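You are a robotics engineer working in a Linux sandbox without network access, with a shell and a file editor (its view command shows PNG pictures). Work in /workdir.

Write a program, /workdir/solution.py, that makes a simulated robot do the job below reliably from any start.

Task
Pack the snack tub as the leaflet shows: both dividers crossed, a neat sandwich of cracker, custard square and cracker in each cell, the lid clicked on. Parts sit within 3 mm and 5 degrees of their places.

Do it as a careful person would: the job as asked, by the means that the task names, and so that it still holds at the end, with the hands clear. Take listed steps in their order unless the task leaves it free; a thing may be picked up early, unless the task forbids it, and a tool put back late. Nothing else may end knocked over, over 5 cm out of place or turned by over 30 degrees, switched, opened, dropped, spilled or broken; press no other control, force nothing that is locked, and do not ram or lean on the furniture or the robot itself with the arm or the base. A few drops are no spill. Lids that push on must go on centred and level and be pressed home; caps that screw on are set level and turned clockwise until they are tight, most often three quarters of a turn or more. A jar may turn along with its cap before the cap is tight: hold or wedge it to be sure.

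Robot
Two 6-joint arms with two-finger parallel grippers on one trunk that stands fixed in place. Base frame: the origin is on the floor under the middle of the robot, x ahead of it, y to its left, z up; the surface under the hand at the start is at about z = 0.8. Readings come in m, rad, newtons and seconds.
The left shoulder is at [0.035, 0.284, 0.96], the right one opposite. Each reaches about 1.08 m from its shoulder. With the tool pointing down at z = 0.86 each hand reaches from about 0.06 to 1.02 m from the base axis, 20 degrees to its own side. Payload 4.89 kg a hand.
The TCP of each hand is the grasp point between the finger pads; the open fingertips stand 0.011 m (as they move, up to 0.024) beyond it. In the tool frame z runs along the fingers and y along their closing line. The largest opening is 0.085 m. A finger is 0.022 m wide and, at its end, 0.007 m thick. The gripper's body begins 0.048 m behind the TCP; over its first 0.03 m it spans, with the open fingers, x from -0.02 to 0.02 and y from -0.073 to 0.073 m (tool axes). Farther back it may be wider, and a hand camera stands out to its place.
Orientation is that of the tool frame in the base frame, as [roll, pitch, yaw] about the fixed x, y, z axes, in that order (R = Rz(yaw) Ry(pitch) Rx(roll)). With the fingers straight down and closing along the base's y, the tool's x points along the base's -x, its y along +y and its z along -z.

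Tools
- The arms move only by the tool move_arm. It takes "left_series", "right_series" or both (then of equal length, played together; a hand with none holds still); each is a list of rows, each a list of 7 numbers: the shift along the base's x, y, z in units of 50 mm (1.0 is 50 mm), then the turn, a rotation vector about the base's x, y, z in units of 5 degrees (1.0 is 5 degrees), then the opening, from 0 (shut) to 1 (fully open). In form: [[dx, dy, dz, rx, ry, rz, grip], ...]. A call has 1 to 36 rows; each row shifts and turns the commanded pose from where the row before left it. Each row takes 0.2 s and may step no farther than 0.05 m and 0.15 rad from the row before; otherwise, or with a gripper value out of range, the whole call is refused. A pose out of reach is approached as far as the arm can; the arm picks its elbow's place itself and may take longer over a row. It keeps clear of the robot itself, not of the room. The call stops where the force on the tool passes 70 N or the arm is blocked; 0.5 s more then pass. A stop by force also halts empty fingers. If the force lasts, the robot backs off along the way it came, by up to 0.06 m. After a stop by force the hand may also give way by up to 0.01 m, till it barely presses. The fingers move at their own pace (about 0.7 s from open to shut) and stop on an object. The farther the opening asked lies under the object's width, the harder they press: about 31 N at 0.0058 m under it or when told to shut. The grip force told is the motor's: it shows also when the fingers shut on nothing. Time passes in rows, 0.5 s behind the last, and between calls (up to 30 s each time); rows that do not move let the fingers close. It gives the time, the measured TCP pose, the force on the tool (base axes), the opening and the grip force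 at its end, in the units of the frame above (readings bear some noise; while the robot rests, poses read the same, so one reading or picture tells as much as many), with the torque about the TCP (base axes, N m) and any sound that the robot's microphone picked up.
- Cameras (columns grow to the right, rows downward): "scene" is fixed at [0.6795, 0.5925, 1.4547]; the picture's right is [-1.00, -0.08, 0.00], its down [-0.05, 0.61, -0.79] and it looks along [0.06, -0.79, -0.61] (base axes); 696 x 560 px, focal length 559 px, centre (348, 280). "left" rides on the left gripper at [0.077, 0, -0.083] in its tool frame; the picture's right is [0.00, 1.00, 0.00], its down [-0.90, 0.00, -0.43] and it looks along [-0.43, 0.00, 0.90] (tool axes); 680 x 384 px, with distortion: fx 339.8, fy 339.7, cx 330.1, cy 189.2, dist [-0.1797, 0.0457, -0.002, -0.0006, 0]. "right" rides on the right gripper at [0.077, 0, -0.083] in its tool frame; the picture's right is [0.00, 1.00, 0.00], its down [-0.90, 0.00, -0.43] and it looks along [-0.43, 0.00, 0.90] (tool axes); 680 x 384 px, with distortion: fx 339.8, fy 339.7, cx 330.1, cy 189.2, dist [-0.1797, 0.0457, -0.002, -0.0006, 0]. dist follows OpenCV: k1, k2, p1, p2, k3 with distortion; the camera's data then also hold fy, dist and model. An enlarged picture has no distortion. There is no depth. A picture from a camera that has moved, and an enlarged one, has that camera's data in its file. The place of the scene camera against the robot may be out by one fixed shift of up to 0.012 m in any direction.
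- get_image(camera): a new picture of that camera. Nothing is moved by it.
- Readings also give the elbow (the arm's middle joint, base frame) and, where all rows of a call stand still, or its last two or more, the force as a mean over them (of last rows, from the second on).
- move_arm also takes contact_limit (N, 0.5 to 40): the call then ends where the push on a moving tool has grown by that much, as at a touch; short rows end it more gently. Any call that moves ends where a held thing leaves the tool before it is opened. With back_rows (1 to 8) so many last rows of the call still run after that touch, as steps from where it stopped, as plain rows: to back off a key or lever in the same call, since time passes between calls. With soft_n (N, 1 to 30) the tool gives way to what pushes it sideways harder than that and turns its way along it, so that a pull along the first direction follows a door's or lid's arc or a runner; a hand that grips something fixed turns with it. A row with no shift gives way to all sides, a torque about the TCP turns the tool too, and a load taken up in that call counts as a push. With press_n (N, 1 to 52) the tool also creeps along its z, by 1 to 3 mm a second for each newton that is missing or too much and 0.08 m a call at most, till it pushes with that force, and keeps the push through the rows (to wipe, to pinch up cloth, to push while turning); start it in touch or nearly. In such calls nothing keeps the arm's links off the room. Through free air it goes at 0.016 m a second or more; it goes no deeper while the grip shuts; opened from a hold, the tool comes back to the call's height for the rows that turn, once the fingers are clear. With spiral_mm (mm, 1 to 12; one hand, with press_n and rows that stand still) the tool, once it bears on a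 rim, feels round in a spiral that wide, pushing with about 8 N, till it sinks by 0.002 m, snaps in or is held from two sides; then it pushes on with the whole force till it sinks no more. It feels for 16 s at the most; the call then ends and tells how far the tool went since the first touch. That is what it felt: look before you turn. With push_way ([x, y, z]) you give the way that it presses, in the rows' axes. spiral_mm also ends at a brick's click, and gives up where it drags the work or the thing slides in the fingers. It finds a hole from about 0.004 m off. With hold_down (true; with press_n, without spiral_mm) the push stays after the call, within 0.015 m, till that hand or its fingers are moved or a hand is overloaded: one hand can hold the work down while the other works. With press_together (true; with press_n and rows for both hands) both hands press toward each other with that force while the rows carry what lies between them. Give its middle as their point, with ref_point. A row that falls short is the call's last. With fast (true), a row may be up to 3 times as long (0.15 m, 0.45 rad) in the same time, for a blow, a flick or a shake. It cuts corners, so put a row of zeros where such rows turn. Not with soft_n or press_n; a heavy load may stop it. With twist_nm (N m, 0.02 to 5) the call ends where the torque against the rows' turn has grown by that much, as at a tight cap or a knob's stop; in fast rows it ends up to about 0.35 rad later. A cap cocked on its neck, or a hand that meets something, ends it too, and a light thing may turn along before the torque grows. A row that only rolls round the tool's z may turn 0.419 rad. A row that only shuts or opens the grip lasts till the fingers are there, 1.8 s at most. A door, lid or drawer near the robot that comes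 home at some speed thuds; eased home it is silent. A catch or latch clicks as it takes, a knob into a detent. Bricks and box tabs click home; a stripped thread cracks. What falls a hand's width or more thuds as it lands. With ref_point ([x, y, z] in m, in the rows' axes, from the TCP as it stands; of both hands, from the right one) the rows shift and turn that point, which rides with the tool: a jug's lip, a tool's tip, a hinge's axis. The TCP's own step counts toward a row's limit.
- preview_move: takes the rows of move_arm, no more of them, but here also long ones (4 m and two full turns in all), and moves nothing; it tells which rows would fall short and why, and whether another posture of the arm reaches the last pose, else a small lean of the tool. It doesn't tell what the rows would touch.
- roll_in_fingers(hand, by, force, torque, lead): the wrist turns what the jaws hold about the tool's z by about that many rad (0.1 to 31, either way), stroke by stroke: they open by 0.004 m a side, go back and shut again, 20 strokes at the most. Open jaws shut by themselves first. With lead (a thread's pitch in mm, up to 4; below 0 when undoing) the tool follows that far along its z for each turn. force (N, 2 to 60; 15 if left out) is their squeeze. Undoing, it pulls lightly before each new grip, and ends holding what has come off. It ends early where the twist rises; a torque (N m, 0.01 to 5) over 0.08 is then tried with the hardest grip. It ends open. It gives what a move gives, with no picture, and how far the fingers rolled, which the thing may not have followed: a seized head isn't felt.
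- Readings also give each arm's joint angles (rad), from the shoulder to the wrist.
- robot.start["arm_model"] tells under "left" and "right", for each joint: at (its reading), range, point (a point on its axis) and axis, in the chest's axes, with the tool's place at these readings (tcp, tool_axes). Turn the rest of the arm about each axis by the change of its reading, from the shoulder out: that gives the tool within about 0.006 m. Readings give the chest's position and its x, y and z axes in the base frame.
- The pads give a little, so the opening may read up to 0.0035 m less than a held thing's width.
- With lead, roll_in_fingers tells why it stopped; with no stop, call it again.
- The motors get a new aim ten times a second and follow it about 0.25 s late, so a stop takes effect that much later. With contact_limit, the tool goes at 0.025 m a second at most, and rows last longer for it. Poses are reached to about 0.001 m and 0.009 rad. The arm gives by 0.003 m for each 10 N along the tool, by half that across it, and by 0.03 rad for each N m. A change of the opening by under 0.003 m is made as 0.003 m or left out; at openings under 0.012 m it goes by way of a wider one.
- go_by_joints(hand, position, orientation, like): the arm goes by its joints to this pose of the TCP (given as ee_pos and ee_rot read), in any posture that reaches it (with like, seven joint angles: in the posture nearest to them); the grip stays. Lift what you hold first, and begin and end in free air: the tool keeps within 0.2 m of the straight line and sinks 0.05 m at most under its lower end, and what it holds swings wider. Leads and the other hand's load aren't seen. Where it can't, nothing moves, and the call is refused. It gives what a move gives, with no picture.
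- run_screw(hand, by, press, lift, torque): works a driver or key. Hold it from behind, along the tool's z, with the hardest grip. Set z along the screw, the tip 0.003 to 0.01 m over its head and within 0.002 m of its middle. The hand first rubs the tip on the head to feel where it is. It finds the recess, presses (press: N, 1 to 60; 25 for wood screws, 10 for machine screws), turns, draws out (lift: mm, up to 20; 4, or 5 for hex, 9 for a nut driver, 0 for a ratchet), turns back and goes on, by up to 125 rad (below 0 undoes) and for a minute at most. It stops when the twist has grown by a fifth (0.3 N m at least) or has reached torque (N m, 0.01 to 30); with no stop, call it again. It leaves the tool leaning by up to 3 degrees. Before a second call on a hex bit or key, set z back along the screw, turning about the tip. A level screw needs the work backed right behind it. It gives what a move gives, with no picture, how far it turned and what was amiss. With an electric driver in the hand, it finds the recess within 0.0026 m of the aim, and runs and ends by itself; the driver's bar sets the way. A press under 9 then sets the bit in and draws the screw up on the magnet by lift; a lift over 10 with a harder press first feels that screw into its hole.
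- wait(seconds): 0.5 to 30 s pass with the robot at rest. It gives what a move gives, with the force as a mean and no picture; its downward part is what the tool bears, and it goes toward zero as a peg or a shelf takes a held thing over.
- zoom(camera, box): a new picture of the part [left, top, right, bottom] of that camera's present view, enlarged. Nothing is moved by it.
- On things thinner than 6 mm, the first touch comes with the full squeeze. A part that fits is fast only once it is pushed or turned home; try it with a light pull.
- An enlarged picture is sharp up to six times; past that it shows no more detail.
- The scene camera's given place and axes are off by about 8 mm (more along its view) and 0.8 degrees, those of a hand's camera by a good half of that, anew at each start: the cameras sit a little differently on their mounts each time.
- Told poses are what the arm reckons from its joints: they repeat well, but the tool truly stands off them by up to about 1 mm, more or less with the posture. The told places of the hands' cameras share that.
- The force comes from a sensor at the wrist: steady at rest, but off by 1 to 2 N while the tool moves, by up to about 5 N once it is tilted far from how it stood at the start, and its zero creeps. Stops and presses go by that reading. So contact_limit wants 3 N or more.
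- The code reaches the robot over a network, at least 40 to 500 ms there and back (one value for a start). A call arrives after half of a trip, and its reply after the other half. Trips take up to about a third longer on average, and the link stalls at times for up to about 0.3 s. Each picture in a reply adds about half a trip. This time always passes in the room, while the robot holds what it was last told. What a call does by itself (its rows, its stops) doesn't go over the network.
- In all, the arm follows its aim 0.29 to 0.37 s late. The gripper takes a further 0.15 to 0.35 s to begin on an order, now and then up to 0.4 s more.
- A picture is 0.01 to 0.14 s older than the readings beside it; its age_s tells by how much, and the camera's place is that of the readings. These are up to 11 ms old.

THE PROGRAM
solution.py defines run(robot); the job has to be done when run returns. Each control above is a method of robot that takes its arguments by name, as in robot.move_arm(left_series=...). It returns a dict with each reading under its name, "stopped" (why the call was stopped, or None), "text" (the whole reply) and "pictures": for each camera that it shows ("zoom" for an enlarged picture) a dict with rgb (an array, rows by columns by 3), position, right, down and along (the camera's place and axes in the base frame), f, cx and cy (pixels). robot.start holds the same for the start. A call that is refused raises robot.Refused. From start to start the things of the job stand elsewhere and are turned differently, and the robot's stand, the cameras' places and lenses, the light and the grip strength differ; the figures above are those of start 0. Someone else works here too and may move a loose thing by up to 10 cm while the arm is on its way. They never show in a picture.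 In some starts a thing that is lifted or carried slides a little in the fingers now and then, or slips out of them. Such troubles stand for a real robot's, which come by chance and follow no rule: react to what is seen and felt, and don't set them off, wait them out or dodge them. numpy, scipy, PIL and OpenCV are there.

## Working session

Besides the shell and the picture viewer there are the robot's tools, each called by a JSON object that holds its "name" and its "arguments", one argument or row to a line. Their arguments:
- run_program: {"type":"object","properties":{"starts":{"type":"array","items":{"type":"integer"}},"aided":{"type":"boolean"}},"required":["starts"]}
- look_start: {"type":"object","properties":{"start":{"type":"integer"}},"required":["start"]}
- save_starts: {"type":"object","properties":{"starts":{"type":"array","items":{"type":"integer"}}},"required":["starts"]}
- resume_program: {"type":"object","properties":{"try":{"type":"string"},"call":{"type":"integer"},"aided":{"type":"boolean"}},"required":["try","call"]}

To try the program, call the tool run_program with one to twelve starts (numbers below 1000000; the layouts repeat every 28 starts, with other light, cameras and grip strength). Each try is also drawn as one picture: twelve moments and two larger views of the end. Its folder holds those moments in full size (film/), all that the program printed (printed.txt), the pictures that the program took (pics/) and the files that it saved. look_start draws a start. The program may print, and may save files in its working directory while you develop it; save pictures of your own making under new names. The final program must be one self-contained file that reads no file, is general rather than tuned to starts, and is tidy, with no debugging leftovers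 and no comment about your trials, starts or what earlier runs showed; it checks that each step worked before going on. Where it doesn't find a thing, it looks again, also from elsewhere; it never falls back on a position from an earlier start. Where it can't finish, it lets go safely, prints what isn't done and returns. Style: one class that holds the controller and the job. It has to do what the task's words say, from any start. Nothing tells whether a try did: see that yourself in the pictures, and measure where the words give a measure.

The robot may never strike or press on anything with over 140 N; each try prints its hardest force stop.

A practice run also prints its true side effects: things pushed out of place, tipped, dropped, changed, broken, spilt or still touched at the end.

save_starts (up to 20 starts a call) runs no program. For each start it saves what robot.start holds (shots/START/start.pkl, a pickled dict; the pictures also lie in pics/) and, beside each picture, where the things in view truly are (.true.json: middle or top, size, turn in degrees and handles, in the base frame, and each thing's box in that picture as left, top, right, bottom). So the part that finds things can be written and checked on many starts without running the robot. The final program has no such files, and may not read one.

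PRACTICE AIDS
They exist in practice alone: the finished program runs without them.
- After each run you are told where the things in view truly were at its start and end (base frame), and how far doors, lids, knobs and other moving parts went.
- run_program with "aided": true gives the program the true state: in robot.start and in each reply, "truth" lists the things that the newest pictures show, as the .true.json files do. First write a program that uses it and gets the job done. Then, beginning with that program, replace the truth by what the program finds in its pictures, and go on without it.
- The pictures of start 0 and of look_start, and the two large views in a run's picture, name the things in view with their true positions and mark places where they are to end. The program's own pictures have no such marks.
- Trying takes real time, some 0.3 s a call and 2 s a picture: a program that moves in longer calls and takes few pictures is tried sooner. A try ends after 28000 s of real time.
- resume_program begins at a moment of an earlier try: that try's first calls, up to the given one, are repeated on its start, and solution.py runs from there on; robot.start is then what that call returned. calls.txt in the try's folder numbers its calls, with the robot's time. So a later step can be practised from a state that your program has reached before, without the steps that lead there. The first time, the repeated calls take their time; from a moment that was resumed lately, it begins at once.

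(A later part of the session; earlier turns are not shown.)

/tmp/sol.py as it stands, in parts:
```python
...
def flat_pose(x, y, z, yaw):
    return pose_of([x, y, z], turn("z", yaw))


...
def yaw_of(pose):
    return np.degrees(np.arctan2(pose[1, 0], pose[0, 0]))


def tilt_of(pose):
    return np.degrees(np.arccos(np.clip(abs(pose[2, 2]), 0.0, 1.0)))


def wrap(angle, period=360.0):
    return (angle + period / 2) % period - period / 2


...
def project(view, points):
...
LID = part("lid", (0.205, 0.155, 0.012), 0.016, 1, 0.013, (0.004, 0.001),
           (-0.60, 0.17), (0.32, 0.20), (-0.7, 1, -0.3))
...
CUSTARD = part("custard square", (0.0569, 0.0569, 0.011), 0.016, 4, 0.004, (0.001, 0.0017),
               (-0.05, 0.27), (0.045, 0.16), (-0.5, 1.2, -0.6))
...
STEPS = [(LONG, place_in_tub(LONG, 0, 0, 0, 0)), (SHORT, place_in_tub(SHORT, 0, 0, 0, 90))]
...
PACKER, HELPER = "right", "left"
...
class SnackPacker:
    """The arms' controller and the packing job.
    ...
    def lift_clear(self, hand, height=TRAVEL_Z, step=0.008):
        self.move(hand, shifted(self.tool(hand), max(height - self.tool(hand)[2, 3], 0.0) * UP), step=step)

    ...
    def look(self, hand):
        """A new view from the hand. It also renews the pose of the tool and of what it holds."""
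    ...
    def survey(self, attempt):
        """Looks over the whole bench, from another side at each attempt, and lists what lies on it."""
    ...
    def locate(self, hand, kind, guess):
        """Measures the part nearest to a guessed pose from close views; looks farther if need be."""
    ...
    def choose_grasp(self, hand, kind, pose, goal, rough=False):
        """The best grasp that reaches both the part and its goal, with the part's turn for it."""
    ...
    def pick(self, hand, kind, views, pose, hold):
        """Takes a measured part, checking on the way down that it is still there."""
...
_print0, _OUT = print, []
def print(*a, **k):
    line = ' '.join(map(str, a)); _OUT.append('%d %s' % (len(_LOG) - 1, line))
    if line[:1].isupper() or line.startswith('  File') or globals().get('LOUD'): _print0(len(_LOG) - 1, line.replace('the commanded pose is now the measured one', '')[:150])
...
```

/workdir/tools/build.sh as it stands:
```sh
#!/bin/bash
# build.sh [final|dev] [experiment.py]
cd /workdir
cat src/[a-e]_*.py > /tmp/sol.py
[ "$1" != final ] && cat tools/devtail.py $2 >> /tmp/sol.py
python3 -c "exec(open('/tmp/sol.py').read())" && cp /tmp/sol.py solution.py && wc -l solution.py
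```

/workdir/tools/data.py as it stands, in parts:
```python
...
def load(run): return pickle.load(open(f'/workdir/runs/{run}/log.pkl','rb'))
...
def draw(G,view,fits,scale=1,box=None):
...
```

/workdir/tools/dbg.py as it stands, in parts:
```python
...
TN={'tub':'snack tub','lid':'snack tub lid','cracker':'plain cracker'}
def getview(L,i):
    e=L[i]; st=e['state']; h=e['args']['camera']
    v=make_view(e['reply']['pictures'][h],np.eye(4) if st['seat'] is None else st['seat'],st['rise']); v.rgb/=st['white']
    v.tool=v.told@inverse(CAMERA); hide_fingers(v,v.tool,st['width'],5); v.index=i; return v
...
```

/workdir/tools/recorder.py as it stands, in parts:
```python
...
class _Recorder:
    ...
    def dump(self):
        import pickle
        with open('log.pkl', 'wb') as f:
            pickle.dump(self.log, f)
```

{"name": "run_program", "arguments": {
  "starts": [43,39],
  "aided": true
}}

```text
start 43: the program ran to its end; ended at 311 s after 219 calls; force stops 0; side effects: cs custard2 is still touched; picture: runs/039_start43/film.png
truly, at the start (base frame, m): snack tub middle [0.907, -0.128, 0.823], turned -91.0 degrees; long divider middle [0.953, -0.34, 0.823], turned -128.0 degrees; short divider middle [0.908, -0.306, 0.823], turned -128.0 degrees; plain cracker middle [0.692, 0.163, 0.817], turned -88.0 degrees; plain cracker middle [0.762, 0.164, 0.817], turned -88.0 degrees; custard square middle [0.731, -0.211, 0.813], turned -94.0 degrees; plain cracker middle [0.693, 0.073, 0.817], turned -90.0 degrees; plain cracker middle [0.763, 0.074, 0.817], turned -91.0 degrees; custard square middle [0.697, -0.424, 0.805], turned -117.0 degrees; plain cracker middle [0.694, -0.017, 0.817], turned -90.0 degrees; plain cracker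 middle [0.764, -0.016, 0.817], turned -91.0 degrees; custard square middle [0.779, -0.305, 0.813], turned 177.0 degrees; plain cracker middle [0.696, -0.107, 0.817], turned -87.0 degrees; plain cracker middle [0.766, -0.106, 0.817], turned -88.0 degrees; custard square middle [0.869, -0.47, 0.805], turned 80.0 degrees; snack tub lid middle [0.896, 0.108, 0.814], turned -90.0 degrees
truly, at the end (base frame, m): snack tub middle [0.907, -0.128, 0.823], turned -91.0 degrees; long divider middle [0.953, -0.34, 0.823], turned -128.0 degrees; short divider middle [0.908, -0.306, 0.823], turned -128.0 degrees; plain cracker middle [0.692, 0.163, 0.817], turned -88.0 degrees; plain cracker middle [0.762, 0.164, 0.817], turned -88.0 degrees; custard square middle [0.731, -0.211, 0.813], turned -94.0 degrees; plain cracker middle [0.693, 0.073, 0.817], turned -90.0 degrees; plain cracker middle [0.763, 0.074, 0.817], turned -91.0 degrees; custard square middle [0.697, -0.424, 0.805], turned -117.0 degrees; plain cracker middle [0.694, -0.017, 0.817], turned -90.0 degrees; plain cracker middle [0.764, -0.016, 0.817], turned -91.0 degrees; custard square middle [0.779, -0.305, 0.813], turned 177.0 degrees; plain cracker middle [0.696, -0.107, 0.817], turned -87.0 degrees; plain cracker middle [0.766, -0.106, 0.817], turned -88.0 degrees; custard square middle [0.869, -0.47, 0.805], turned 80.0 degrees; snack tub lid middle [0.896, 0.108, 0.814], turned -90.0 degrees
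one 59.3/0.0 56.2/2.4 56.2/2.0 56.2/2.0 56.2/2.2
one 58.9/0.1 57.7/0.0 57.7/0.0! 56.2/2.8 56.2/2.7
one 58.9/0.0 56.6/1.2 56.6/1.4 56.6/1.1 56.6/1.3
one 59.3/0.1 56.2/1.7 56.2/1.4 56.2/2.1 56.2/1.4
one 58.9/0.1 58.1/0.5 55.4/4.7! 55.4/4.1 55.4/3.8
wig 59.3/0.1 56.6/1.3! 56.6/1.4 56.6/1.2 56.6/1.6
wig 59.3/0.2 56.2/2.4 56.2/2.2 56.2/2.6 56.2/2.0
wig 58.9/0.0 58.5/1.3! 56.6/1.6 56.6/1.0 56.6/1.8
wig 59.3/0.1 56.2/2.0 56.2/2.4 56.2/1.7 56.2/2.2
wig 58.9/0.0 58.9/0.0! 56.6/1.5 56.6/1.8 56.6/1.3
far 60.5/0.1 56.2/2.1 56.2/1.7 56.2/1.9 56.2/2.0
far 60.1/0.2 57.7/2.1! 56.6/1.4 56.6/1.4 56.6/1.5
far 60.5/0.1 56.2/2.2 56.2/2.3 56.2/2.4 56.2/1.7
far 60.1/0.1 57.7/0.0! 55.8/3.1 56.2/2.9 56.2/1.8
far 60.8/0.2 56.6/1.1 56.6/1.5 56.6/1.5 56.6/1.6
farwig 60.1/0.1 56.2/1.9 56.2/1.6 56.2/2.4 56.2/2.1
farwig 60.1/0.0 58.1/0.0! 56.2/1.9 56.2/2.1 56.2/1.7
farwig 60.1/0.0 57.7/0.2! 55.8/3.0 55.8/2.9 55.8/3.0
farwig 60.5/0.0 56.6/1.7 56.6/1.2 56.6/1.3 56.6/1.9
farwig 60.1/0.1 56.2/2.4 56.2/1.9 56.2/1.9 56.2/2.3
many 58.9/0.0 58.5/0.1! 56.6/1.6 56.6/1.4 56.6/1.7
many 59.3/0.1 55.0/18.2! 56.6/1.1 56.6/1.0 56.6/1.1
many 59.3/0.0 56.2/2.0 56.2/1.9 56.2/2.2 56.2/1.3
many 58.9/0.0 58.9/1.8! 56.6/1.3 56.6/0.6 56.6/0.9
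many 59.3/0.0 56.2/1.5 56.2/1.6 56.2/2.0 56.2/2.0
  File "solution.py", line 1237, in pick
  File "solution.py", line 1752, in grip
RuntimeError: done

start 39: the program ran to its end; ended at 353 s after 219 calls; force stops 0; side effects: none; picture: runs/039_start39/film.png
truly, at the start (base frame, m): snack tub middle [0.848, -0.248, 0.823], turned -82.0 degrees; long divider middle [0.862, -0.495, 0.823], turned -64.0 degrees; short divider middle [0.811, -0.519, 0.823], turned -64.0 degrees; plain cracker middle [0.596, 0.081, 0.817], turned -90.0 degrees; plain cracker middle [0.666, 0.079, 0.817], turned -90.0 degrees; custard square middle [0.679, -0.307, 0.813], turned -90.0 degrees; plain cracker middle [0.593, -0.009, 0.817], turned -93.0 degrees; plain cracker middle [0.663, -0.011, 0.817], turned -94.0 degrees; custard square middle [0.679, -0.399, 0.813], turned -91.0 degrees; plain cracker middle [0.591, -0.099, 0.817], turned -92.0 degrees; plain cracker middle [0.661, -0.101, 0.817], turned -94.0 degrees; custard square middle [0.7, -0.59, 0.805], turned 47.0 degrees; plain cracker middle [0.588, -0.189, 0.817], turned -89.0 degrees; plain cracker middle [0.658, -0.191, 0.817], turned -91.0 degrees; custard square middle [0.594, -0.33, 0.813], turned -124.0 degrees; snack tub lid middle [0.819, 0.006, 0.814], turned -107.0 degrees
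truly, at the end (base frame, m): snack tub middle [0.848, -0.248, 0.823], turned -82.0 degrees; long divider middle [0.862, -0.495, 0.823], turned -64.0 degrees; short divider middle [0.811, -0.519, 0.823], turned -64.0 degrees; plain cracker middle [0.596, 0.081, 0.817], turned -90.0 degrees; plain cracker middle [0.666, 0.079, 0.817], turned -90.0 degrees; custard square middle [0.679, -0.307, 0.813], turned -90.0 degrees; plain cracker middle [0.593, -0.009, 0.817], turned -93.0 degrees; plain cracker middle [0.663, -0.011, 0.817], turned -94.0 degrees; custard square middle [0.679, -0.399, 0.813], turned -91.0 degrees; plain cracker middle [0.661, -0.101, 0.817], turned -94.0 degrees; custard square middle [0.7, -0.59, 0.805], turned 47.0 degrees; plain cracker middle [0.588, -0.189, 0.817], turned -89.0 degrees; plain cracker middle [0.658, -0.191, 0.817], turned -91.0 degrees; custard square middle [0.595, -0.33, 0.813], turned -123.0 degrees; snack tub lid middle [0.819, 0.006, 0.814], turned -107.0 degrees; custard board middle [0.645, -0.353, 0.804], turned -90.0 degrees
one 59.2/0.0 56.0/2.2 56.0/2.5 56.0/2.2 56.0/2.2
one 58.8/0.1 55.3/4.7 55.3/4.1 55.3/4.8 55.3/3.8
one 58.8/0.2 55.3/4.8 55.3/4.9 55.3/4.4 55.3/4.9
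one 58.8/0.1 55.3/4.6 55.3/4.0 55.3/4.6 55.3/4.6
one 58.8/0.1 55.3/4.6 55.3/4.5 55.3/4.7 55.3/4.7
wig 58.8/0.1 55.3/4.6 55.3/4.5 55.3/4.8 55.3/4.7
wig 58.8/0.1 55.3/4.4 55.3/4.9 55.3/5.0 55.3/4.7
wig 58.8/0.1 55.3/5.0 55.3/4.9 55.3/5.1 55.3/5.0
wig 58.8/0.1 55.3/4.4 55.3/5.1 55.3/4.9 55.3/4.7
wig 58.8/0.0 55.3/4.7 55.3/4.6 55.3/4.7 55.3/4.7
far 60.1/0.1 55.3/5.0 55.3/5.1 55.3/5.5 55.3/4.2
far 60.1/0.1 55.3/4.4 55.3/4.8 55.3/4.6 55.3/4.8
far 60.1/0.1 55.3/4.8 55.3/4.7 55.3/5.0 55.3/4.7
far 60.1/0.0 55.3/4.3 55.3/4.9 55.3/5.0 55.3/4.5
far 60.1/0.2 55.3/4.2 55.3/4.6 55.3/4.1 55.3/4.4
farwig 60.1/0.0 55.3/4.3 55.3/4.3 55.3/4.2 55.3/5.0
farwig 60.1/0.0 55.3/5.3 55.3/5.0 55.3/4.8 55.3/4.9
farwig 60.1/0.1 55.3/4.4 55.3/4.3 55.3/4.0 55.3/4.2
farwig 60.1/0.0 55.3/4.7 55.3/4.5 55.3/4.3 55.3/4.5
farwig 60.1/0.1 55.3/4.8 55.3/4.9 55.3/4.8 55.3/4.8
many 58.8/0.0 55.3/4.1 55.3/4.0 55.3/4.6 55.3/4.5
many 59.2/0.0 56.4/0.5! 56.0/0.1 56.0/0.0 56.0/0.0
many 58.8/0.0 56.0/0.0 56.0/0.0 56.0/0.1 56.0/0.0
many 58.8/0.0 56.0/0.0 56.0/0.0 56.0/0.0 56.0/0.2
many 58.8/0.0 56.0/0.1 56.0/0.1 56.0/0.1 56.0/0.1
  File "solution.py", line 1237, in pick
  File "solution.py", line 1752, in grip
RuntimeError: done
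```

```bash
cd /workdir; ls runs/039_start39; grep -ril "dent\|squash\|crush" runs/*/*.txt | head; ls runs | tr '\n' ' ' | cut -c1-900; ls tools; grep -l -i "custard" tools/x_*.py
```

```text
calls.txt
film
film.png
log.pkl
out.txt
pics
printed.txt
solution.py
002_start1 004_start1 005_start1 006_start1 007_start0 007_start10 007_start11 007_start13 007_start15 007_start17 007_start19 007_start2 007_start22 007_start25 008_start0 009_start0 010_start0 011_start1 012_start1 013_start1 014_start1 015_start1 016_start1 017_start1 018_start0 018_start19 018_start2 019_start10 019_start13 019_start14 019_start22 019_start25 019_start3 019_start5 019_start8 020_start0 020_start10 020_start22 020_start3 021_start0 022_start10 022_start22 022_start3 023_start0 024_start0 025_start0 025_start10 025_start22 025_start3 026_start1 026_start3 026_start4 026_start6 026_start7 026_start9 027_start6 028_start1 028_start3 028_start4 028_start6 029_start1 030_start1 031_start6 032_start1 033_start1 034_start4 035_start4 036_start4 037_start1 037_start12 037_start3 037_start6 038_start39 038_start43 038_start44 038_start45 038_start46 038_start48 038_start49 038
build.sh
collect.py
data.py
dbg.py
devtail.py
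ed.py
ev.py
explore_base.py
fl.py
k.py
mont.py
recorder.py
slides.py
surveys.py
t_cal2.py
t_cal3.py
t_calib.py
t_col.py
t_det.py
t_det2.py
t_end.py
t_fit.py
t_grasp.py
t_grip.py
t_grip2.py
t_lay.py
t_lid.py
t_like.py
t_mos.py
t_pick.py
t_plan.py
t_prop.py
t_shape.py
t_stop.py
t_sur.py
t_sur2.py
t_sur2b.py
t_tub.py
t_x.py
t_z.py
truth.py
x_div.py
x_drag.py
x_drop.py
x_gap.py
x_grip.py
x_lid.py
x_res.py
x_resume.py
x_rib.py
x_small.py
tools/x_drop.py
tools/x_grip.py
```

```bash
cd /workdir/tools; cat > t_x.py <<'EOF'
from dbg import *
L=load('039_start39')
for i in (62,64,66,68,150,200,219):
    print(i,[t for t in L[i]['reply']['truth'] if t['name']=='custard square' and t['centre'][0]<0.62])
for r in ('009_start0','010_start0','011_start1','012_start1','013_start1'):
    print(r,open(f'../runs/{r}/printed.txt').read()[:600])
EOF
python3 t_x.py | cut -c1-330 | head -50
```

```text
62 [{'name': 'custard square', 'centre': [0.594, -0.33, 0.813], 'size': [0.057, 0.057, 0.011], 'yaw': -124.0, 'tilt': 0, 'foot_top_z': [0.808, 0.819]}]
64 [{'name': 'custard square', 'centre': [0.594, -0.33, 0.813], 'size': [0.057, 0.057, 0.011], 'yaw': -124.0, 'tilt': 0, 'foot_top_z': [0.808, 0.819]}]
66 [{'name': 'custard square', 'centre': [0.594, -0.33, 0.813], 'size': [0.057, 0.057, 0.011], 'yaw': -124.0, 'tilt': 0, 'foot_top_z': [0.808, 0.819]}]
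68 [{'name': 'custard square', 'centre': [0.594, -0.33, 0.813], 'size': [0.057, 0.057, 0.011], 'yaw': -124.0, 'tilt': 0, 'foot_top_z': [0.808, 0.819]}]
150 [{'name': 'custard square', 'centre': [0.595, -0.33, 0.813], 'size': [0.057, 0.057, 0.011], 'yaw': -123.0, 'tilt': 0, 'foot_top_z': [0.808, 0.819]}]
200 [{'name': 'custard square', 'centre': [0.595, -0.33, 0.813], 'size': [0.057, 0.057, 0.011], 'yaw': -123.0, 'tilt': 0, 'foot_top_z': [0.808, 0.819]}]
219 [{'name': 'custard square', 'centre': [0.595, -0.33, 0.813], 'size': [0.057, 0.057, 0.011], 'yaw': -123.0, 'tilt': 0, 'foot_top_z': [0.808, 0.819]}]
009_start0 direct [ 0.02  0.72 -0.28] err [ 0.94 -0.23  0.22] [ 0.06 -0.13 -0.18]
direct [ 0.72 -0.3  -0.06] err [1.11 0.23 0.08] [ 0.09 -0.12  0.1 ]
direct [ 0.52 -0.15  0.04] err [1.29 0.26 0.09] [ 0.08 -0.12 -0.  ]
direct [-0.76  0.41  0.03] err [1.5  0.69 0.01] [ 0.07 -0.13  0.01]
direct [-0.27  0.46 -0.16] err [ 1.01  0.64 -0.09] [ 0.07 -0.13  0.2 ]
direct [-0.07 -0.59 -0.08] err [ 0.81  0.6  -0.01] [ 0.08 -0.14  0.1 ]
again [-0.07 -0.59 -0.08] err [ 0.81  0.6  -0.01] [ 0.08 -0.14  0.11]
runup [ 0.02  0.72 -0.28] err [1.29 1.18 0.01] [ 0.07 -0.15 -0.02]
runup [ 0.72 -0.3  -0.06] err [ 1.28  1.09 -0.
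010_start0 long divider rim None 0.024000000000001243
long divider ribs [ 2.3  -0.11  0.    0.01] -0.00028511195526337296
  in tub [ 0.0001 -0.0003  0.0014] 1.0
short divider rim [ 1.8   0.09 -0.03  0.01] 0.04288605052869443
  File "solution.py", line 1181, in run
  File "solution.py", line 1141, in run
  File "solution.py", line 1135, in run
  File "solution.py", line 1090, in insert_divider
RuntimeError: rim

011_start1 long divider rim 0.0 None 0.024
long divider ribs 0.0 [ 2.7  -0.16  0.    0.06] -0.001
  in tub [-0.0002  0.0003 -0.001 ] 1.0
short divider rim 0.0 None 0.024
short divider ribs 0.0 [ 2.3   0.04 -0.08  0.  ] 0.0145
short divider ribs 0.0007 [ 2.2  -0.06 -0.07  0.  ] 0.0214
short divider ribs -0.0007 [ 2.3   0.11 -0.05  0.02] 0.0142
short divider ribs 0.0014 [2.6 0.  0.  0. ] 0.0217
short divider ribs -0.0014 [ 1.6  -0.03  0.02  0.03] 0.0144
short divider ribs 0.0022 [ 1.8   0.01 -0.17  0.01] 0.0214
short divider ribs -0.0022 [ 2.1  -0.1  -0.17 -0.02] 0.0214
  File "solution.py", line 1188, in 
012_start1   File "solution.py", line 761, in look_at
  File "solution.py", line 1185, in _look
  File "solution.py", line 740, in look
  File "solution.py", line 753, in measure_load
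LookupError: the long divider isn't in the fingers as it should be

013_start1 long divider caught at 0.0009
  in tub [ 0.0007 -0.0007 -0.0005] 1.0
short divider caught at 0.0415
   rub 0.001 1.8
short divider caught at 0.0002
  in tub [-0.0004 -0.0003 -0.0001] 1.0
```

```bash
cd /workdir/tools; cat > x_grip.py <<'EOF'
def experiment(robot):
    P=SnackPacker(robot); P.survey(0); h=PACKER; arm=P.hands[h]
    def cmd(w,rows=1):
        P.reply=robot.move_arm(right_series=[[0,0,0,0,0,0,w/85] for _ in range(rows)]); r=P.reply
        return '%.1f/%.1f%s'%(r['right_gripper_width']*1e3,r['right_gripper_force'],'!' if r['stopped'] else '')
    def grip(hand,kind,hold):
        if P.n==0:
            for w in (56.8,56.5,56.2,55.9,55.6,55.3,55.0):
                out=[]
                for k in range(4):
                    a=cmd(w+3.3+0.4*k); out.append(cmd(w)+' '+cmd(w))
                _print0(w,a,' | '.join(out))
        else:
            _print0('hard',cmd(59),cmd(0),cmd(0),cmd(60),cmd(55.4),cmd(55.4),cmd(60),cmd(53),cmd(53))
        cmd(65); raise LookupError('done')
    P.grip=grip
    for P.n,guess in enumerate(sorted(P.known[CUSTARD.name],key=lambda p:p[0,3]+tilt_of(p))[:2]):
        pose,views=P.locate(h,CUSTARD,guess)
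        with suppress(LookupError): P.pick(h,CUSTARD,views,*P.choose_grasp(h,CUSTARD,pose,pose))
        P.lift_clear(h)
    P.look(h)
EOF
./build.sh dev /workdir/tools/x_grip.py
```

```text
1759 solution.py
```

{"name": "run_program", "arguments": {
  "starts": [43,39,48],
  "aided": true
}}

```text
start 43: the program ran to its end; ended at 277 s after 177 calls; force stops 0; side effects: cs custard1 broken; picture: runs/040_start43/film.png
truly, at the start (base frame, m): snack tub middle [0.907, -0.128, 0.823], turned -91.0 degrees; long divider middle [0.953, -0.34, 0.823], turned -128.0 degrees; short divider middle [0.908, -0.306, 0.823], turned -128.0 degrees; plain cracker middle [0.692, 0.163, 0.817], turned -88.0 degrees; plain cracker middle [0.762, 0.164, 0.817], turned -88.0 degrees; custard square middle [0.731, -0.211, 0.813], turned -94.0 degrees; plain cracker middle [0.693, 0.073, 0.817], turned -90.0 degrees; plain cracker middle [0.763, 0.074, 0.817], turned -91.0 degrees; custard square middle [0.697, -0.424, 0.805], turned -117.0 degrees; plain cracker middle [0.694, -0.017, 0.817], turned -90.0 degrees; plain cracker middle [0.764, -0.016, 0.817], turned -91.0 degrees; custard square middle [0.779, -0.305, 0.813], turned 177.0 degrees; plain cracker middle [0.696, -0.107, 0.817], turned -87.0 degrees; plain cracker middle [0.766, -0.106, 0.817], turned -88.0 degrees; custard square middle [0.869, -0.47, 0.805], turned 80.0 degrees; snack tub lid middle [0.896, 0.108, 0.814], turned -90.0 degrees
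truly, at the end (base frame, m): snack tub middle [0.907, -0.128, 0.823], turned -91.0 degrees; long divider middle [0.953, -0.34, 0.823], turned -128.0 degrees; short divider middle [0.908, -0.306, 0.823], turned -128.0 degrees; plain cracker middle [0.692, 0.163, 0.817], turned -88.0 degrees; plain cracker middle [0.762, 0.164, 0.817], turned -88.0 degrees; custard square middle [0.731, -0.211, 0.813], turned -93.0 degrees; plain cracker middle [0.693, 0.073, 0.817], turned -90.0 degrees; plain cracker middle [0.763, 0.074, 0.817], turned -91.0 degrees; custard square middle [0.697, -0.424, 0.805], turned -117.0 degrees; plain cracker middle [0.694, -0.017, 0.817], turned -90.0 degrees; plain cracker middle [0.764, -0.016, 0.817], turned -91.0 degrees; custard square middle [0.779, -0.305, 0.813], turned 177.0 degrees; plain cracker middle [0.696, -0.107, 0.817], turned -87.0 degrees; plain cracker middle [0.766, -0.106, 0.817], turned -88.0 degrees; custard square middle [0.869, -0.47, 0.805], turned 80.0 degrees; snack tub lid middle [0.896, 0.108, 0.814], turned -90.0 degrees
56.8 61.2/0.1 57.3/0.1 57.3/0.0 | 57.3/0.0 57.3/0.0 | 57.3/0.1 57.3/0.1 | 57.3/0.1 57.3/0.1
56.5 61.2/0.2 56.9/0.7 56.9/1.5 | 56.9/0.1 56.9/0.7 | 57.3/0.3 57.3/0.4 | 57.3/0.0 57.3/0.6
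56.2 60.8/0.0 56.9/1.0 56.9/1.5 | 56.9/0.4 56.9/0.7 | 56.9/0.9 57.3/0.2 | 56.6/1.6 56.6/1.1
55.9 60.5/0.0 56.9/0.9 56.9/0.4 | 56.6/1.3 56.6/1.6 | 56.9/0.6 56.9/1.4 | 56.9/1.0 56.9/0.3
55.6 60.5/0.1 56.6/1.5 56.6/1.1 | 58.1/0.1! 56.2/2.0 | 56.6/1.4 56.6/1.8 | 56.2/2.1 56.2/1.8
55.3 60.1/0.1 53.0/19.2 58.9/0.0! | 56.2/1.5 56.2/1.8 | 56.2/2.3 56.2/2.3 | 58.5/0.1! 56.6/1.2
55.0 59.7/0.0 56.2/1.4 56.2/1.8 | 56.2/2.5 56.2/1.8 | 56.2/2.4 56.2/2.8 | 56.2/3.1 56.2/2.7
hard 59.3/0.1 48.0/22.9 48.0/22.8 60.1/0.0 56.2/0.0 56.2/0.2 60.1/0.0 53.0/0.0 53.0/0.2

start 39: the program ran to its end; ended at 308 s after 177 calls; force stops 0; side effects: cs custard1 broken; picture: runs/040_start39/film.png
truly, at the start (base frame, m): snack tub middle [0.848, -0.248, 0.823], turned -82.0 degrees; long divider middle [0.862, -0.495, 0.823], turned -64.0 degrees; short divider middle [0.811, -0.519, 0.823], turned -64.0 degrees; plain cracker middle [0.596, 0.081, 0.817], turned -90.0 degrees; plain cracker middle [0.666, 0.079, 0.817], turned -90.0 degrees; custard square middle [0.679, -0.307, 0.813], turned -90.0 degrees; plain cracker middle [0.593, -0.009, 0.817], turned -93.0 degrees; plain cracker middle [0.663, -0.011, 0.817], turned -94.0 degrees; custard square middle [0.679, -0.399, 0.813], turned -91.0 degrees; plain cracker middle [0.591, -0.099, 0.817], turned -92.0 degrees; plain cracker middle [0.661, -0.101, 0.817], turned -94.0 degrees; custard square middle [0.7, -0.59, 0.805], turned 47.0 degrees; plain cracker middle [0.588, -0.189, 0.817], turned -89.0 degrees; plain cracker middle [0.658, -0.191, 0.817], turned -91.0 degrees; custard square middle [0.594, -0.33, 0.813], turned -124.0 degrees; snack tub lid middle [0.819, 0.006, 0.814], turned -107.0 degrees
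truly, at the end (base frame, m): snack tub middle [0.848, -0.248, 0.823], turned -82.0 degrees; long divider middle [0.862, -0.495, 0.823], turned -64.0 degrees; short divider middle [0.811, -0.519, 0.823], turned -64.0 degrees; plain cracker middle [0.596, 0.081, 0.817], turned -90.0 degrees; custard square middle [0.68, -0.307, 0.813], turned -90.0 degrees; custard square middle [0.679, -0.399, 0.813], turned -91.0 degrees; plain cracker middle [0.591, -0.099, 0.817], turned -92.0 degrees; plain cracker middle [0.661, -0.101, 0.817], turned -94.0 degrees; custard square middle [0.7, -0.59, 0.805], turned 47.0 degrees; plain cracker middle [0.588, -0.189, 0.817], turned -89.0 degrees; plain cracker middle [0.658, -0.191, 0.817], turned -91.0 degrees; custard square middle [0.594, -0.33, 0.813], turned -124.0 degrees; snack tub lid middle [0.819, 0.006, 0.814], turned -107.0 degrees; custard board middle [0.646, -0.353, 0.804], turned -90.0 degrees; divider holder middle [0.837, -0.507, 0.808], turned -64.0 degrees; slatted trivet middle [0.627, -0.055, 0.807], turned -92.0 degrees
56.8 61.2/0.1 57.2/0.2 57.2/0.1 | 57.2/0.0 57.2/0.0 | 57.2/0.0 57.2/0.1 | 57.2/0.1 57.2/0.0
56.5 61.2/0.1 57.2/0.1 57.2/0.1 | 57.2/0.1 57.2/0.0 | 57.2/0.1 57.2/0.1 | 56.4/0.6 56.4/1.2
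56.2 61.2/0.0 56.8/0.5 56.8/0.7 | 56.8/0.7 56.8/1.0 | 56.4/0.9 56.4/1.3 | 56.8/1.1 56.8/0.7
55.9 60.5/0.0 56.8/1.3 56.8/1.3 | 56.4/1.1 56.4/1.5 | 56.8/0.7 56.4/1.1 | 56.8/0.8 56.8/0.6
55.6 60.1/0.1 56.4/1.7 56.4/1.5 | 55.3/4.3 55.3/5.5 | 55.3/4.5 55.3/4.8 | 56.4/1.3 56.4/1.3
55.3 60.5/0.2 56.0/2.3 56.0/2.3 | 55.3/5.2 55.3/4.9 | 58.0/0.0! 55.3/0.9 | 55.3/0.1 55.3/0.3
55.0 59.5/0.2 55.6/0.7 55.3/0.0 | 55.6/0.0 55.6/0.0 | 55.6/0.1 55.6/0.1 | 55.6/0.1 55.6/0.0
hard 59.2/0.0 43.6/30.9 43.6/30.4 60.5/0.1 55.6/0.0 55.6/0.1 60.5/0.0 53.6/0.0 53.6/0.0

start 48: the program ran to its end; ended at 337 s after 177 calls; force stops 0; side effects: none; picture: runs/040_start48/film.png
truly, at the start (base frame, m): snack tub middle [0.916, -0.12, 0.823], turned 84.0 degrees; long divider middle [0.948, -0.361, 0.823], turned -77.0 degrees; short divider middle [0.894, -0.374, 0.823], turned -77.0 degrees; plain cracker middle [0.703, 0.234, 0.817], turned -90.0 degrees; plain cracker middle [0.773, 0.232, 0.817], turned -90.0 degrees; custard square middle [0.772, -0.215, 0.813], turned -90.0 degrees; plain cracker middle [0.701, 0.144, 0.817], turned -93.0 degrees; plain cracker middle [0.771, 0.142, 0.817], turned -94.0 degrees; custard square middle [0.773, -0.389, 0.81], turned 24.0 degrees; plain cracker middle [0.699, 0.054, 0.817], turned -92.0 degrees; plain cracker middle [0.769, 0.052, 0.817], turned -94.0 degrees; custard square middle [0.69, -0.221, 0.813], turned 116.0 degrees; plain cracker middle [0.696, -0.036, 0.817], turned -89.0 degrees; plain cracker middle [0.766, -0.038, 0.817], turned -91.0 degrees; custard square middle [0.704, -0.306, 0.813], turned -92.0 degrees; snack tub lid middle [0.909, 0.121, 0.814], turned -86.0 degrees
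truly, at the end (base frame, m): snack tub middle [0.916, -0.12, 0.823], turned 84.0 degrees; long divider middle [0.948, -0.361, 0.823], turned -77.0 degrees; short divider middle [0.894, -0.374, 0.823], turned -77.0 degrees; plain cracker middle [0.703, 0.234, 0.817], turned -90.0 degrees; plain cracker middle [0.773, 0.232, 0.817], turned -90.0 degrees; custard square middle [0.772, -0.215, 0.813], turned -90.0 degrees; plain cracker middle [0.701, 0.144, 0.817], turned -93.0 degrees; plain cracker middle [0.771, 0.142, 0.817], turned -94.0 degrees; custard square middle [0.773, -0.389, 0.81], turned 23.0 degrees; plain cracker middle [0.699, 0.054, 0.817], turned -92.0 degrees; plain cracker middle [0.769, 0.052, 0.817], turned -94.0 degrees; custard square middle [0.69, -0.221, 0.813], turned 117.0 degrees; plain cracker middle [0.696, -0.036, 0.817], turned -89.0 degrees; plain cracker middle [0.766, -0.038, 0.817], turned -91.0 degrees; custard square middle [0.704, -0.306, 0.813], turned -92.0 degrees; snack tub lid middle [0.909, 0.121, 0.814], turned -86.0 degrees
56.8 61.2/0.1 57.1/0.1 57.1/0.1 | 57.1/0.1 57.1/0.0 | 57.1/0.0 57.1/0.1 | 57.1/0.2 57.1/0.0
56.5 61.2/0.0 57.1/0.1 57.1/0.1 | 57.1/0.1 57.1/0.0 | 57.1/0.1 57.1/0.1 | 57.1/0.1 57.1/0.1
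56.2 61.2/0.0 56.8/0.4 56.8/0.7 | 56.8/0.1 56.8/0.9 | 56.4/1.0 56.4/1.5 | 56.8/0.5 56.8/1.1
55.9 60.5/0.0 56.4/1.3 56.4/1.4 | 56.8/0.9 56.8/1.1 | 56.4/0.7 56.4/1.7 | 56.8/1.1 56.8/1.0
55.6 59.8/0.1 56.4/1.9 56.4/1.5 | 58.8/0.1 56.4/1.2! | 56.1/1.8 56.1/2.3 | 56.4/0.8 56.4/1.3
55.3 59.8/0.0 56.4/1.6 56.4/1.6 | 56.1/1.8 56.1/1.9 | 58.1/0.1! 56.1/1.7 | 59.2/0.0! 56.1/1.8
55.0 59.5/0.1 56.1/2.3 56.1/2.1 | 56.1/2.2 56.1/2.4 | 56.1/2.3 56.1/2.6 | 56.1/2.5 56.1/2.2
hard 59.2/0.0 51.7/24.9 51.7/24.8 60.9/0.0 55.8/0.1 55.8/0.0 59.5/0.1 54.4/3.0 54.4/3.8
```

```bash
cd /workdir/tools; python3 dbg.py 038_start44 fits 519 523 | grep -v tub | cut -c1-150; python3 dbg.py 038_start44 fits 665 669 | grep -v tub| cut -c1-150;  python3 dbg.py 038_start51 fits 233 237 | grep -v "genexpr"| cut -c1-150; cat > t_x.py <<'EOF'
from dbg import *
L=load('038_start44'); ims=[]
for i in (520,522):
    v=getview(L,i); N=[n for n in L[522]['notes'] if n['kind']=='custard square' and n['by']=='fit_loose']
    n=min(N,key=lambda n:np.linalg.norm(n['pose'][:2,3]-[0.897,-0.254])+0.001*(tilt_of(n['pose'])<1))
    im=np.array(draw(G,v,[(CUSTARD,n['pose'])])); u=project(v,n['pose'][:3,3]).astype(int)
    ims.append(cv2.resize(im[max(u[1]-80,0):u[1]+80,u[0]-100:u[0]+100],(680,544),interpolation=cv2.INTER_CUBIC))
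cv2.imwrite('../view/a.png',np.hstack(ims)[...,::-1])
EOF
python3 t_x.py
```

```text
520 IMG look_round/_look
522 IMG look_round/_look
      fit_loose custard square sup 0.78 str 0.69 seen 1.00 g0.1 [ 0.8979 -0.1569  0.8147] -0.90 err [-1.1  0.1 -0.3] y0 t0/0
      fit_loose custard square sup 0.78 str 0.69 seen 1.00 g0.1 [ 0.8979 -0.1569  0.8146] -0.86 err [-1.1  0.1 -0.4] y0 t0/0
      fit_loose custard square sup 0.88 str 0.77 seen 1.00 g-0.2 [ 0.8967 -0.2544  0.8153] 0.04 err [-0.3 -0.4  0.3] y1 t4/0
      fit_loose custard square sup 0.72 str 0.65 seen 1.00 g-0.1 [ 0.8971 -0.2545  0.8136] -0.58 err [ 0.1 -0.5 -1.4] y0 t0/0
666 IMG look_round/_look
668 IMG look_round/_look
      fit_loose custard square sup 0.75 str 0.68 seen 1.00 g0.1 [ 0.8981 -0.1568  0.8147] -0.88 err [-0.9  0.2 -0.3] y0 t0/0
      fit_loose custard square sup 0.75 str 0.68 seen 1.00 g0.1 [ 0.8981 -0.1568  0.8147] -0.88 err [-0.9  0.2 -0.3] y0 t0/0
      fit_loose custard square sup 0.88 str 0.77 seen 1.00 g-0.1 [ 0.8969 -0.254   0.8149] -0.21 err [-0.1 -0.  -0.1] y1 t4/0
      fit_loose custard square sup 0.73 str 0.65 seen 1.00 g-0.0 [ 0.8973 -0.2541  0.8132] -0.75 err [ 0.3 -0.1 -1.8] y0 t0/0
234 IMG look_round/_look
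236 IMG look_round/_look
      sits_right long divider sup 0.98 str 0.95 seen 1.00 g-0.1 [ 0.8133 -0.2298  0.8218] -90.13 err [0.3 0.2 2.8] y-0 t0/0
```

View /workdir/view/a.png

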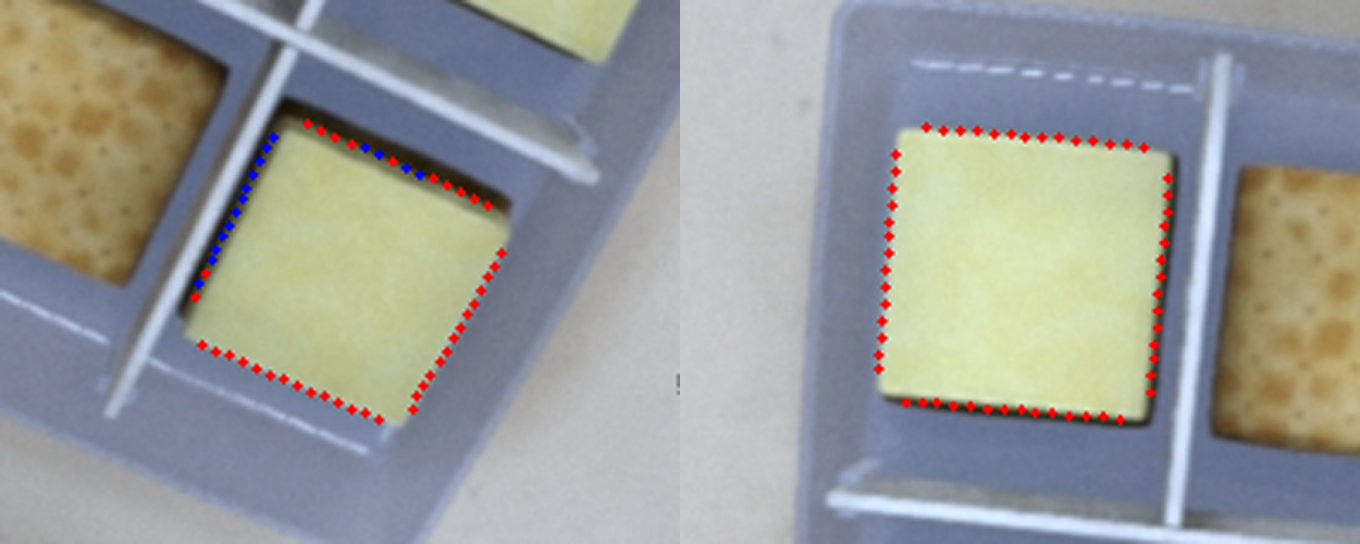

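```bash
cd /workdir/tools; cat ev.py | head -40; python3 ev.py $(ls ../runs | grep ^038) | cut -c1-220
```

```text
"""events of a run: stops, sounds, and the first call of each survey"""
from dbg import *
L=load(sys.argv[1]); prev=''
for i,e in enumerate(L):
    r=e['reply']; st=e.get('stack',[])
    if r.get('stopped') or r.get('heard'):
        h='left' if 'left_series' in e['args'] else 'right'
        print(i,'/'.join(st[-4:]),np.array(r[h+'_ee_pos']),'w %.1f'%(r[h+'_gripper_width']*1e3),(r['stopped'] or '')[:75],r.get('heard') or '')
    tag=st[2] if len(st)>2 and st[1]=='pack' else ''
    if tag!=prev and tag in('empty_hands','survey'): print(i,tag)
    prev=tag
1 empty_hands
5 survey
811 run/pack/close_lid/feel [ 0.8488 -0.2481  0.867 ] w 69.9  snap
```

```bash
cd /workdir/tools; cat > t_final.py <<'EOF'
"""true error of each packed part, from the last truth that shows it in the tub"""
from dbg import *
import glob,os
def one(run):
    L=load(run); res={}
    for i,e in enumerate(L):
        T=e['reply'].get('truth') or []; tb=[t for t in T if t['name']=='snack tub']
        if not tb or 'state' not in e or e['state']['load']: continue
        tub=flat_pose(*tb[0]['centre'],wrap(tb[0]['yaw']+90,180)-90)
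        for k,(kind,place) in enumerate(STEPS):
            g=tub@place
            for t in T:
                if t['name']==TN.get(kind.name,kind.name):
                    d=np.array(t['centre'])-g[:3,3]-[0,0,0.008*(kind is LID)]
                    if np.linalg.norm(d[:2])<0.02 and abs(d[2])<0.005: res[k]=(np.linalg.norm(d[:2])*1e3,abs(wrap(t['yaw']-yaw_of(g),kind.period)),t['tilt'])
    A=np.array(list(res.values()) or [[0,0,0]])
    return '%s n=%d max %.1f mm %.0f deg tilt %.0f | '%(run,len(res),*A.max(0))+' '.join('%.1f'%res[k][0] if k in res else '-' for k in range(15))
for run in sorted(os.path.basename(p) for a in sys.argv[1:] for p in glob.glob('../runs/'+a+'*')): print(one(run))
EOF
python3 t_final.py 038
```

```text
038_start39 n=15 max 1.3 mm 1 deg tilt 0 | 0.0 0.0 0.1 0.6 0.6 0.1 1.0 1.2 0.6 1.3 0.1 0.6 1.2 0.1 0.0
038_start43 n=15 max 1.5 mm 1 deg tilt 0 | 1.0 0.0 0.5 0.3 0.9 0.5 0.5 0.7 0.3 1.5 1.2 0.7 0.3 0.5 0.0
038_start44 n=15 max 1.4 mm 0 deg tilt 1 | 0.0 1.0 0.9 1.1 0.9 1.4 0.9 0.2 0.2 0.9 0.9 0.2 0.9 0.9 0.0
038_start45 n=15 max 1.6 mm 1 deg tilt 1 | 1.4 1.0 0.7 0.8 0.8 0.7 0.7 1.6 0.7 0.5 1.6 0.8 0.7 0.5 0.0
038_start46 n=1 max 1.0 mm 1 deg tilt 0 | 1.0 - - - - - - - - - - - - - -
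038_start48 n=15 max 1.9 mm 1 deg tilt 0 | 1.4 1.0 1.4 1.1 0.2 0.9 0.2 0.9 0.9 0.9 1.1 1.1 1.9 0.2 0.0
038_start49 n=15 max 2.3 mm 1 deg tilt 1 | 1.0 0.0 1.3 0.4 0.8 1.3 1.3 0.8 1.5 0.9 1.8 0.4 0.8 2.3 0.0
038_start51 n=15 max 2.1 mm 1 deg tilt 0 | 0.0 0.0 1.1 1.1 2.1 0.5 1.8 0.5 1.8 1.1 1.1 1.1 0.5 0.5 0.0
```

```bash
cd /workdir/tools; python3 dbg.py 038_start49 list 676 704 | grep -v "genexpr\|detect" | cut -c1-160 | head -60
```

```text
676 pick/grip/set_opening 1 [0.6052 0.1165 0.8323] F [0.2, 0.3, 0.2] w 60.1 10.0N 
677 fetch/pick/move 4 [0.6048 0.1165 0.8461] F [0.0, 0.3, -0.4] w 60.1 11.1N 
678 IMG pick/_look
      measure_load cracker sup 0.91 str 0.82 seen 0.58 g0.0 [0.6057 0.1163 0.8299] -3.89 err [ 0.7 -0.7 -1.1] y0 t0/1
      measure_load cracker sup 0.91 str 0.82 seen 0.58 g0.0 [0.6057 0.1163 0.8299] -3.89 err [ 0.7 -0.7 -1.1] y0 t0/1
      measure_load cracker sup 0.91 str 0.82 seen 0.58 g-0.2 [0.6051 0.1164 0.8307] -3.89 err [ 0.1 -0.6 -0.3] y0 t0/1
679 carry/travel/move 18 [ 0.7222 -0.2024  0.8767] F [0.1, 0.4, -0.1] w 60.1 11.3N 
680 carry/travel/move 10 [ 0.8815 -0.2096  0.8703] F [0.1, 0.2, 0.1] w 60.1 11.5N 
681 IMG line_up/_look
      measure_load cracker sup 0.89 str 0.74 seen 0.63 g-0.8 [ 0.8794 -0.2094  0.8545] -2.35 err [-2.6 -0.4  3.5] y-0 t0/0
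      measure_load cracker sup 0.89 str 0.74 seen 0.63 g-0.8 [ 0.8794 -0.2094  0.8545] -2.35 err [-2.6 -0.4  3.5] y-0 t0/0
      measure_load cracker sup 0.97 str 0.80 seen 0.62 g-0.0 [ 0.8822 -0.2095  0.8506] -2.35 err [ 0.2 -0.5 -0.4] y-0 t0/0
      track_tub tub sup 1.00 str 0.81 seen 0.30 g0.2 [ 0.8469 -0.1587  0.823 ] -92.20 err [-0.1 -0.7  0. ] y-0 t0/0
      track_tub tub sup 1.00 str 0.78 seen 0.71 g0.0 [ 0.8475 -0.1589  0.823 ] -92.27 err [ 0.5 -0.9  0. ] y-0 t0/0
682 lay_food/line_up/move 2 [ 0.8834 -0.208   0.8693] F [0.4, 0.3, 0.1] w 60.1 10.9N 
683 IMG line_up/_look
      measure_load cracker sup 0.89 str 0.73 seen 0.62 g-0.8 [ 0.8816 -0.2083  0.8534] -2.36 err [-2.4 -0.3  3.4] y-0 t0/0
      measure_load cracker sup 0.89 str 0.73 seen 0.62 g-0.8 [ 0.8816 -0.2083  0.8534] -2.36 err [-2.4 -0.3  3.4] y-0 t0/0
      measure_load cracker sup 0.54 str 0.49 seen 0.62 g-0.5 [ 0.8816 -0.2083  0.8529] -2.36 err [-2.4 -0.3  2.9] y-0 t0/0
      track_tub tub sup 1.00 str 0.80 seen 0.29 g0.3 [ 0.8471 -0.1589  0.823 ] -92.24 err [ 0.1 -0.9  0. ] y-0 t0/0
      track_tub tub sup 1.00 str 0.78 seen 0.71 g0.1 [ 0.8475 -0.159   0.823 ] -92.29 err [ 0.5 -1.   0. ] y-0 t0/0
684 lay_food/line_up/move 2 [ 0.884  -0.2089  0.8695] F [-0.2, 0.2, 0.3] w 60.1 11.9N 
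685 IMG line_up/_look
      measure_load cracker sup 0.89 str 0.73 seen 0.62 g-0.8 [ 0.8821 -0.2091  0.8535] -2.36 err [-1.9 -0.1  3.5] y-0 t0/0
      measure_load cracker sup 0.86 str 0.72 seen 0.62 g-0.8 [ 0.8821 -0.2091  0.8535] -2.36 err [-1.9 -0.1  3.5] y-0 t0/0
      measure_load cracker sup 0.51 str 0.46 seen 0.62 g-0.5 [ 0.8821 -0.2091  0.853 ] -2.36 err [-1.9 -0.1  3. ] y-0 t0/0
      track_tub tub sup 1.00 str 0.81 seen 0.30 g0.2 [ 0.8471 -0.1589  0.823 ] -92.24 err [ 0.1 -0.9  0. ] y-0 t0/0
      track_tub tub sup 1.00 str 0.78 seen 0.71 g0.0 [ 0.8474 -0.159   0.823 ] -92.28 err [ 0.4 -1.   0. ] y-0 t0/0
686 pack/lay_food/move 12 [ 0.8835 -0.2091  0.8471] F [0.1, 0.0, -0.1] w 60.1 11.8N 
687 lay_food/sink/feel 5 [ 0.8836 -0.2091  0.8472] F [0.0, 0.3, 0.0] w 60.1 11.3N 
688 lay_food/sink/feel 5 [ 0.8836 -0.2091  0.8472] F [0.4, 0.2, 0.3] w 60.1 11.4N 
689 lay_food/sink/feel 5 [ 0.8835 -0.2089  0.8463] F [0.0, 0.3, 0.1] w 60.1 11.3N 
690 lay_food/sink/feel 5 [ 0.8837 -0.209   0.8452] F [0.5, 0.2, 0.4] w 60.1 11.5N 
691 lay_food/sink/feel 5 [ 0.8838 -0.2088  0.8442] F [0.5, 0.5, 0.4] w 60.1 11.2N 
692 lay_food/sink/feel 5 [ 0.8837 -0.2089  0.843 ] F [0.2, 0.5, 0.0] w 60.1 11.5N 
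693 lay_food/sink/feel 5 [ 0.8835 -0.2089  0.8425] F [0.5, 0.2, 0.7] w 60.1 11.6N 
694 lay_food/sink/feel 5 [ 0.8834 -0.2089  0.8421] F [0.4, 0.0, 2.2] w 60.1 12.1N 
695 lay_food/sink/feel 5 [ 0.8838 -0.2089  0.8417] F [0.0, 0.1, 4.2] w 60.1 11.6N 
696 lay_food/sink/feel 5 [ 0.8838 -0.2089  0.8417] F [0.4, 0.0, 4.2] w 60.1 12.0N 
697 release/let_go/set_opening 1 [ 0.8836 -0.2088  0.8401] F [0.2, 0.6, 0.3] w 64.5 0.0N 
698 lay_food/release/move 4 [ 0.8833 -0.209   0.8525] F [0.1, 0.2, -0.2] w 64.5 0.0N 
699 lay_food/release/move 4 [ 0.8835 -0.2088  0.8854] F [0.2, 0.9, 0.1] w 64.5 0.0N 
700 look_round/travel/move 12 [ 0.8517 -0.1666  0.9584] F [-0.2, -0.2, 0.5] w 85.3 0.0N 
701 IMG look_round/_look
702 look_round/travel/move 25 [ 0.8471 -0.15    0.9596] F [0.6, 1.0, -0.7] w 85.3 0.0N 
703 IMG look_round/_look
      fit_loose cracker sup 0.89 str 0.88 seen 1.00 g-0.1 [ 0.8842 -0.2092  0.8233] -2.06 err [ 0.2 -0.2  0.3] y-0 t2/0
      fit_loose cracker sup 0.89 str 0.88 seen 1.00 g-0.1 [ 0.8842 -0.2091  0.8228] -2.13 err [ 0.2 -0.1 -0.2] y-0 t0/0
      fit_loose cracker sup 0.97 str 0.95 seen 1.00 g-0.1 [ 0.8859 -0.1122  0.8223] -2.22 err [ 0.9 -0.2 -0.7] y-0 t1/0
      fit_loose cracker sup 0.98 str 0.97 seen 1.00 g-0.1 [ 0.8858 -0.1122  0.8226] -2.28 err [ 0.8 -0.2 -0.4] y-0 t0/0
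```

```bash
cd /workdir/tools; cat > t_x.py <<'EOF'
from dbg import *
import os
def one(run):
    L=load(run); out=[]
    for i,e in enumerate(L):
        N=[n for n in e['notes'] if n['by']=='measure_load' and n['kind'] in('cracker','custard square')]
        if len(N)!=3 or 'growth' not in N[0]: continue
        T=[t for t in e['reply'].get('truth') or [] if t['name']==TN.get(N[0]['kind'],N[0]['kind'])]
        if not T: continue
        t=min(T,key=lambda t:np.linalg.norm(np.array(t['centre'])-N[0]['prior'][:3,3])); c=np.array(t['centre'])
        if np.linalg.norm(c-N[0]['prior'][:3,3])>0.015: continue
        out.append((run,i,N[0]['kind'][:3],[(n['strength'],n['growth']*1e3,np.linalg.norm(n['pose'][:2,3]-c[:2])*1e3,(n['pose'][2,3]-c[2])*1e3,(N[0]['prior']-n['pose'])[2,3]*1e3,n['support']) for n in N]))
    return out
if __name__=='__main__':
    from multiprocessing import Pool
    R=sum(Pool(2).map(one,[r for r in sorted(os.listdir('../runs')) if r>='025' and os.path.exists(f'../runs/{r}/log.pkl')],1),[]); pickle.dump(R,open('/tmp/ml.pkl','wb')); print(len(R))
    np.set_printoptions(precision=2,suppress=True,linewidth=170)
    for pen,m1,m2 in ((0,0.12,0.07),(0.1,0.12,0.07),(0.2,0.12,0.07),(0.2,0.12,0.1),(0.3,0.12,0.1),(0.15,0.12,0.05)):
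        bad=[]
        for r in R:
            A=np.array(r[3]); s=A[:,0]-pen*abs(A[:,1]); k=0
            if s[1]>s[k]+m1:k=1
            if s[2]>s[k]+m2 and A[2,4]>1.8:k=2
            err=np.hypot(A[:,2],A[:,3]*0.7)
            if err[k]>err.min()+1.2: bad.append((r[0],r[1],r[2],k,A[:,0],A[:,1],err))
        print(pen,m1,m2,len(bad))
        if pen in(0,0.2) and m2==0.07:
            for b in bad: print('    ',*b)
EOF
python3 t_x.py
```

```text
672
0 0.12 0.07 3
     026_start7 609 cus 0 [0.96 0.96 0.96] [-0.42 -0.42 -0.13] [1.74 1.74 0.35]
     037_start1 487 cra 0 [0.75 0.75 0.81] [-0.72 -0.72 -0.17] [2.31 2.31 0.65]
     038_start49 681 cra 0 [0.74 0.74 0.8 ] [-0.84 -0.83 -0.05] [3.59 3.61 0.59]
0.1 0.12 0.07 1
0.2 0.12 0.07 2
     026_start7 609 cus 0 [0.96 0.96 0.96] [-0.42 -0.42 -0.13] [1.74 1.74 0.35]
     038_start48 743 cra 2 [0.5  0.5  0.48] [0.68 0.68 0.13] [2.16 2.17 7.85]
0.2 0.12 0.1 1
0.3 0.12 0.1 2
0.15 0.12 0.05 2
```

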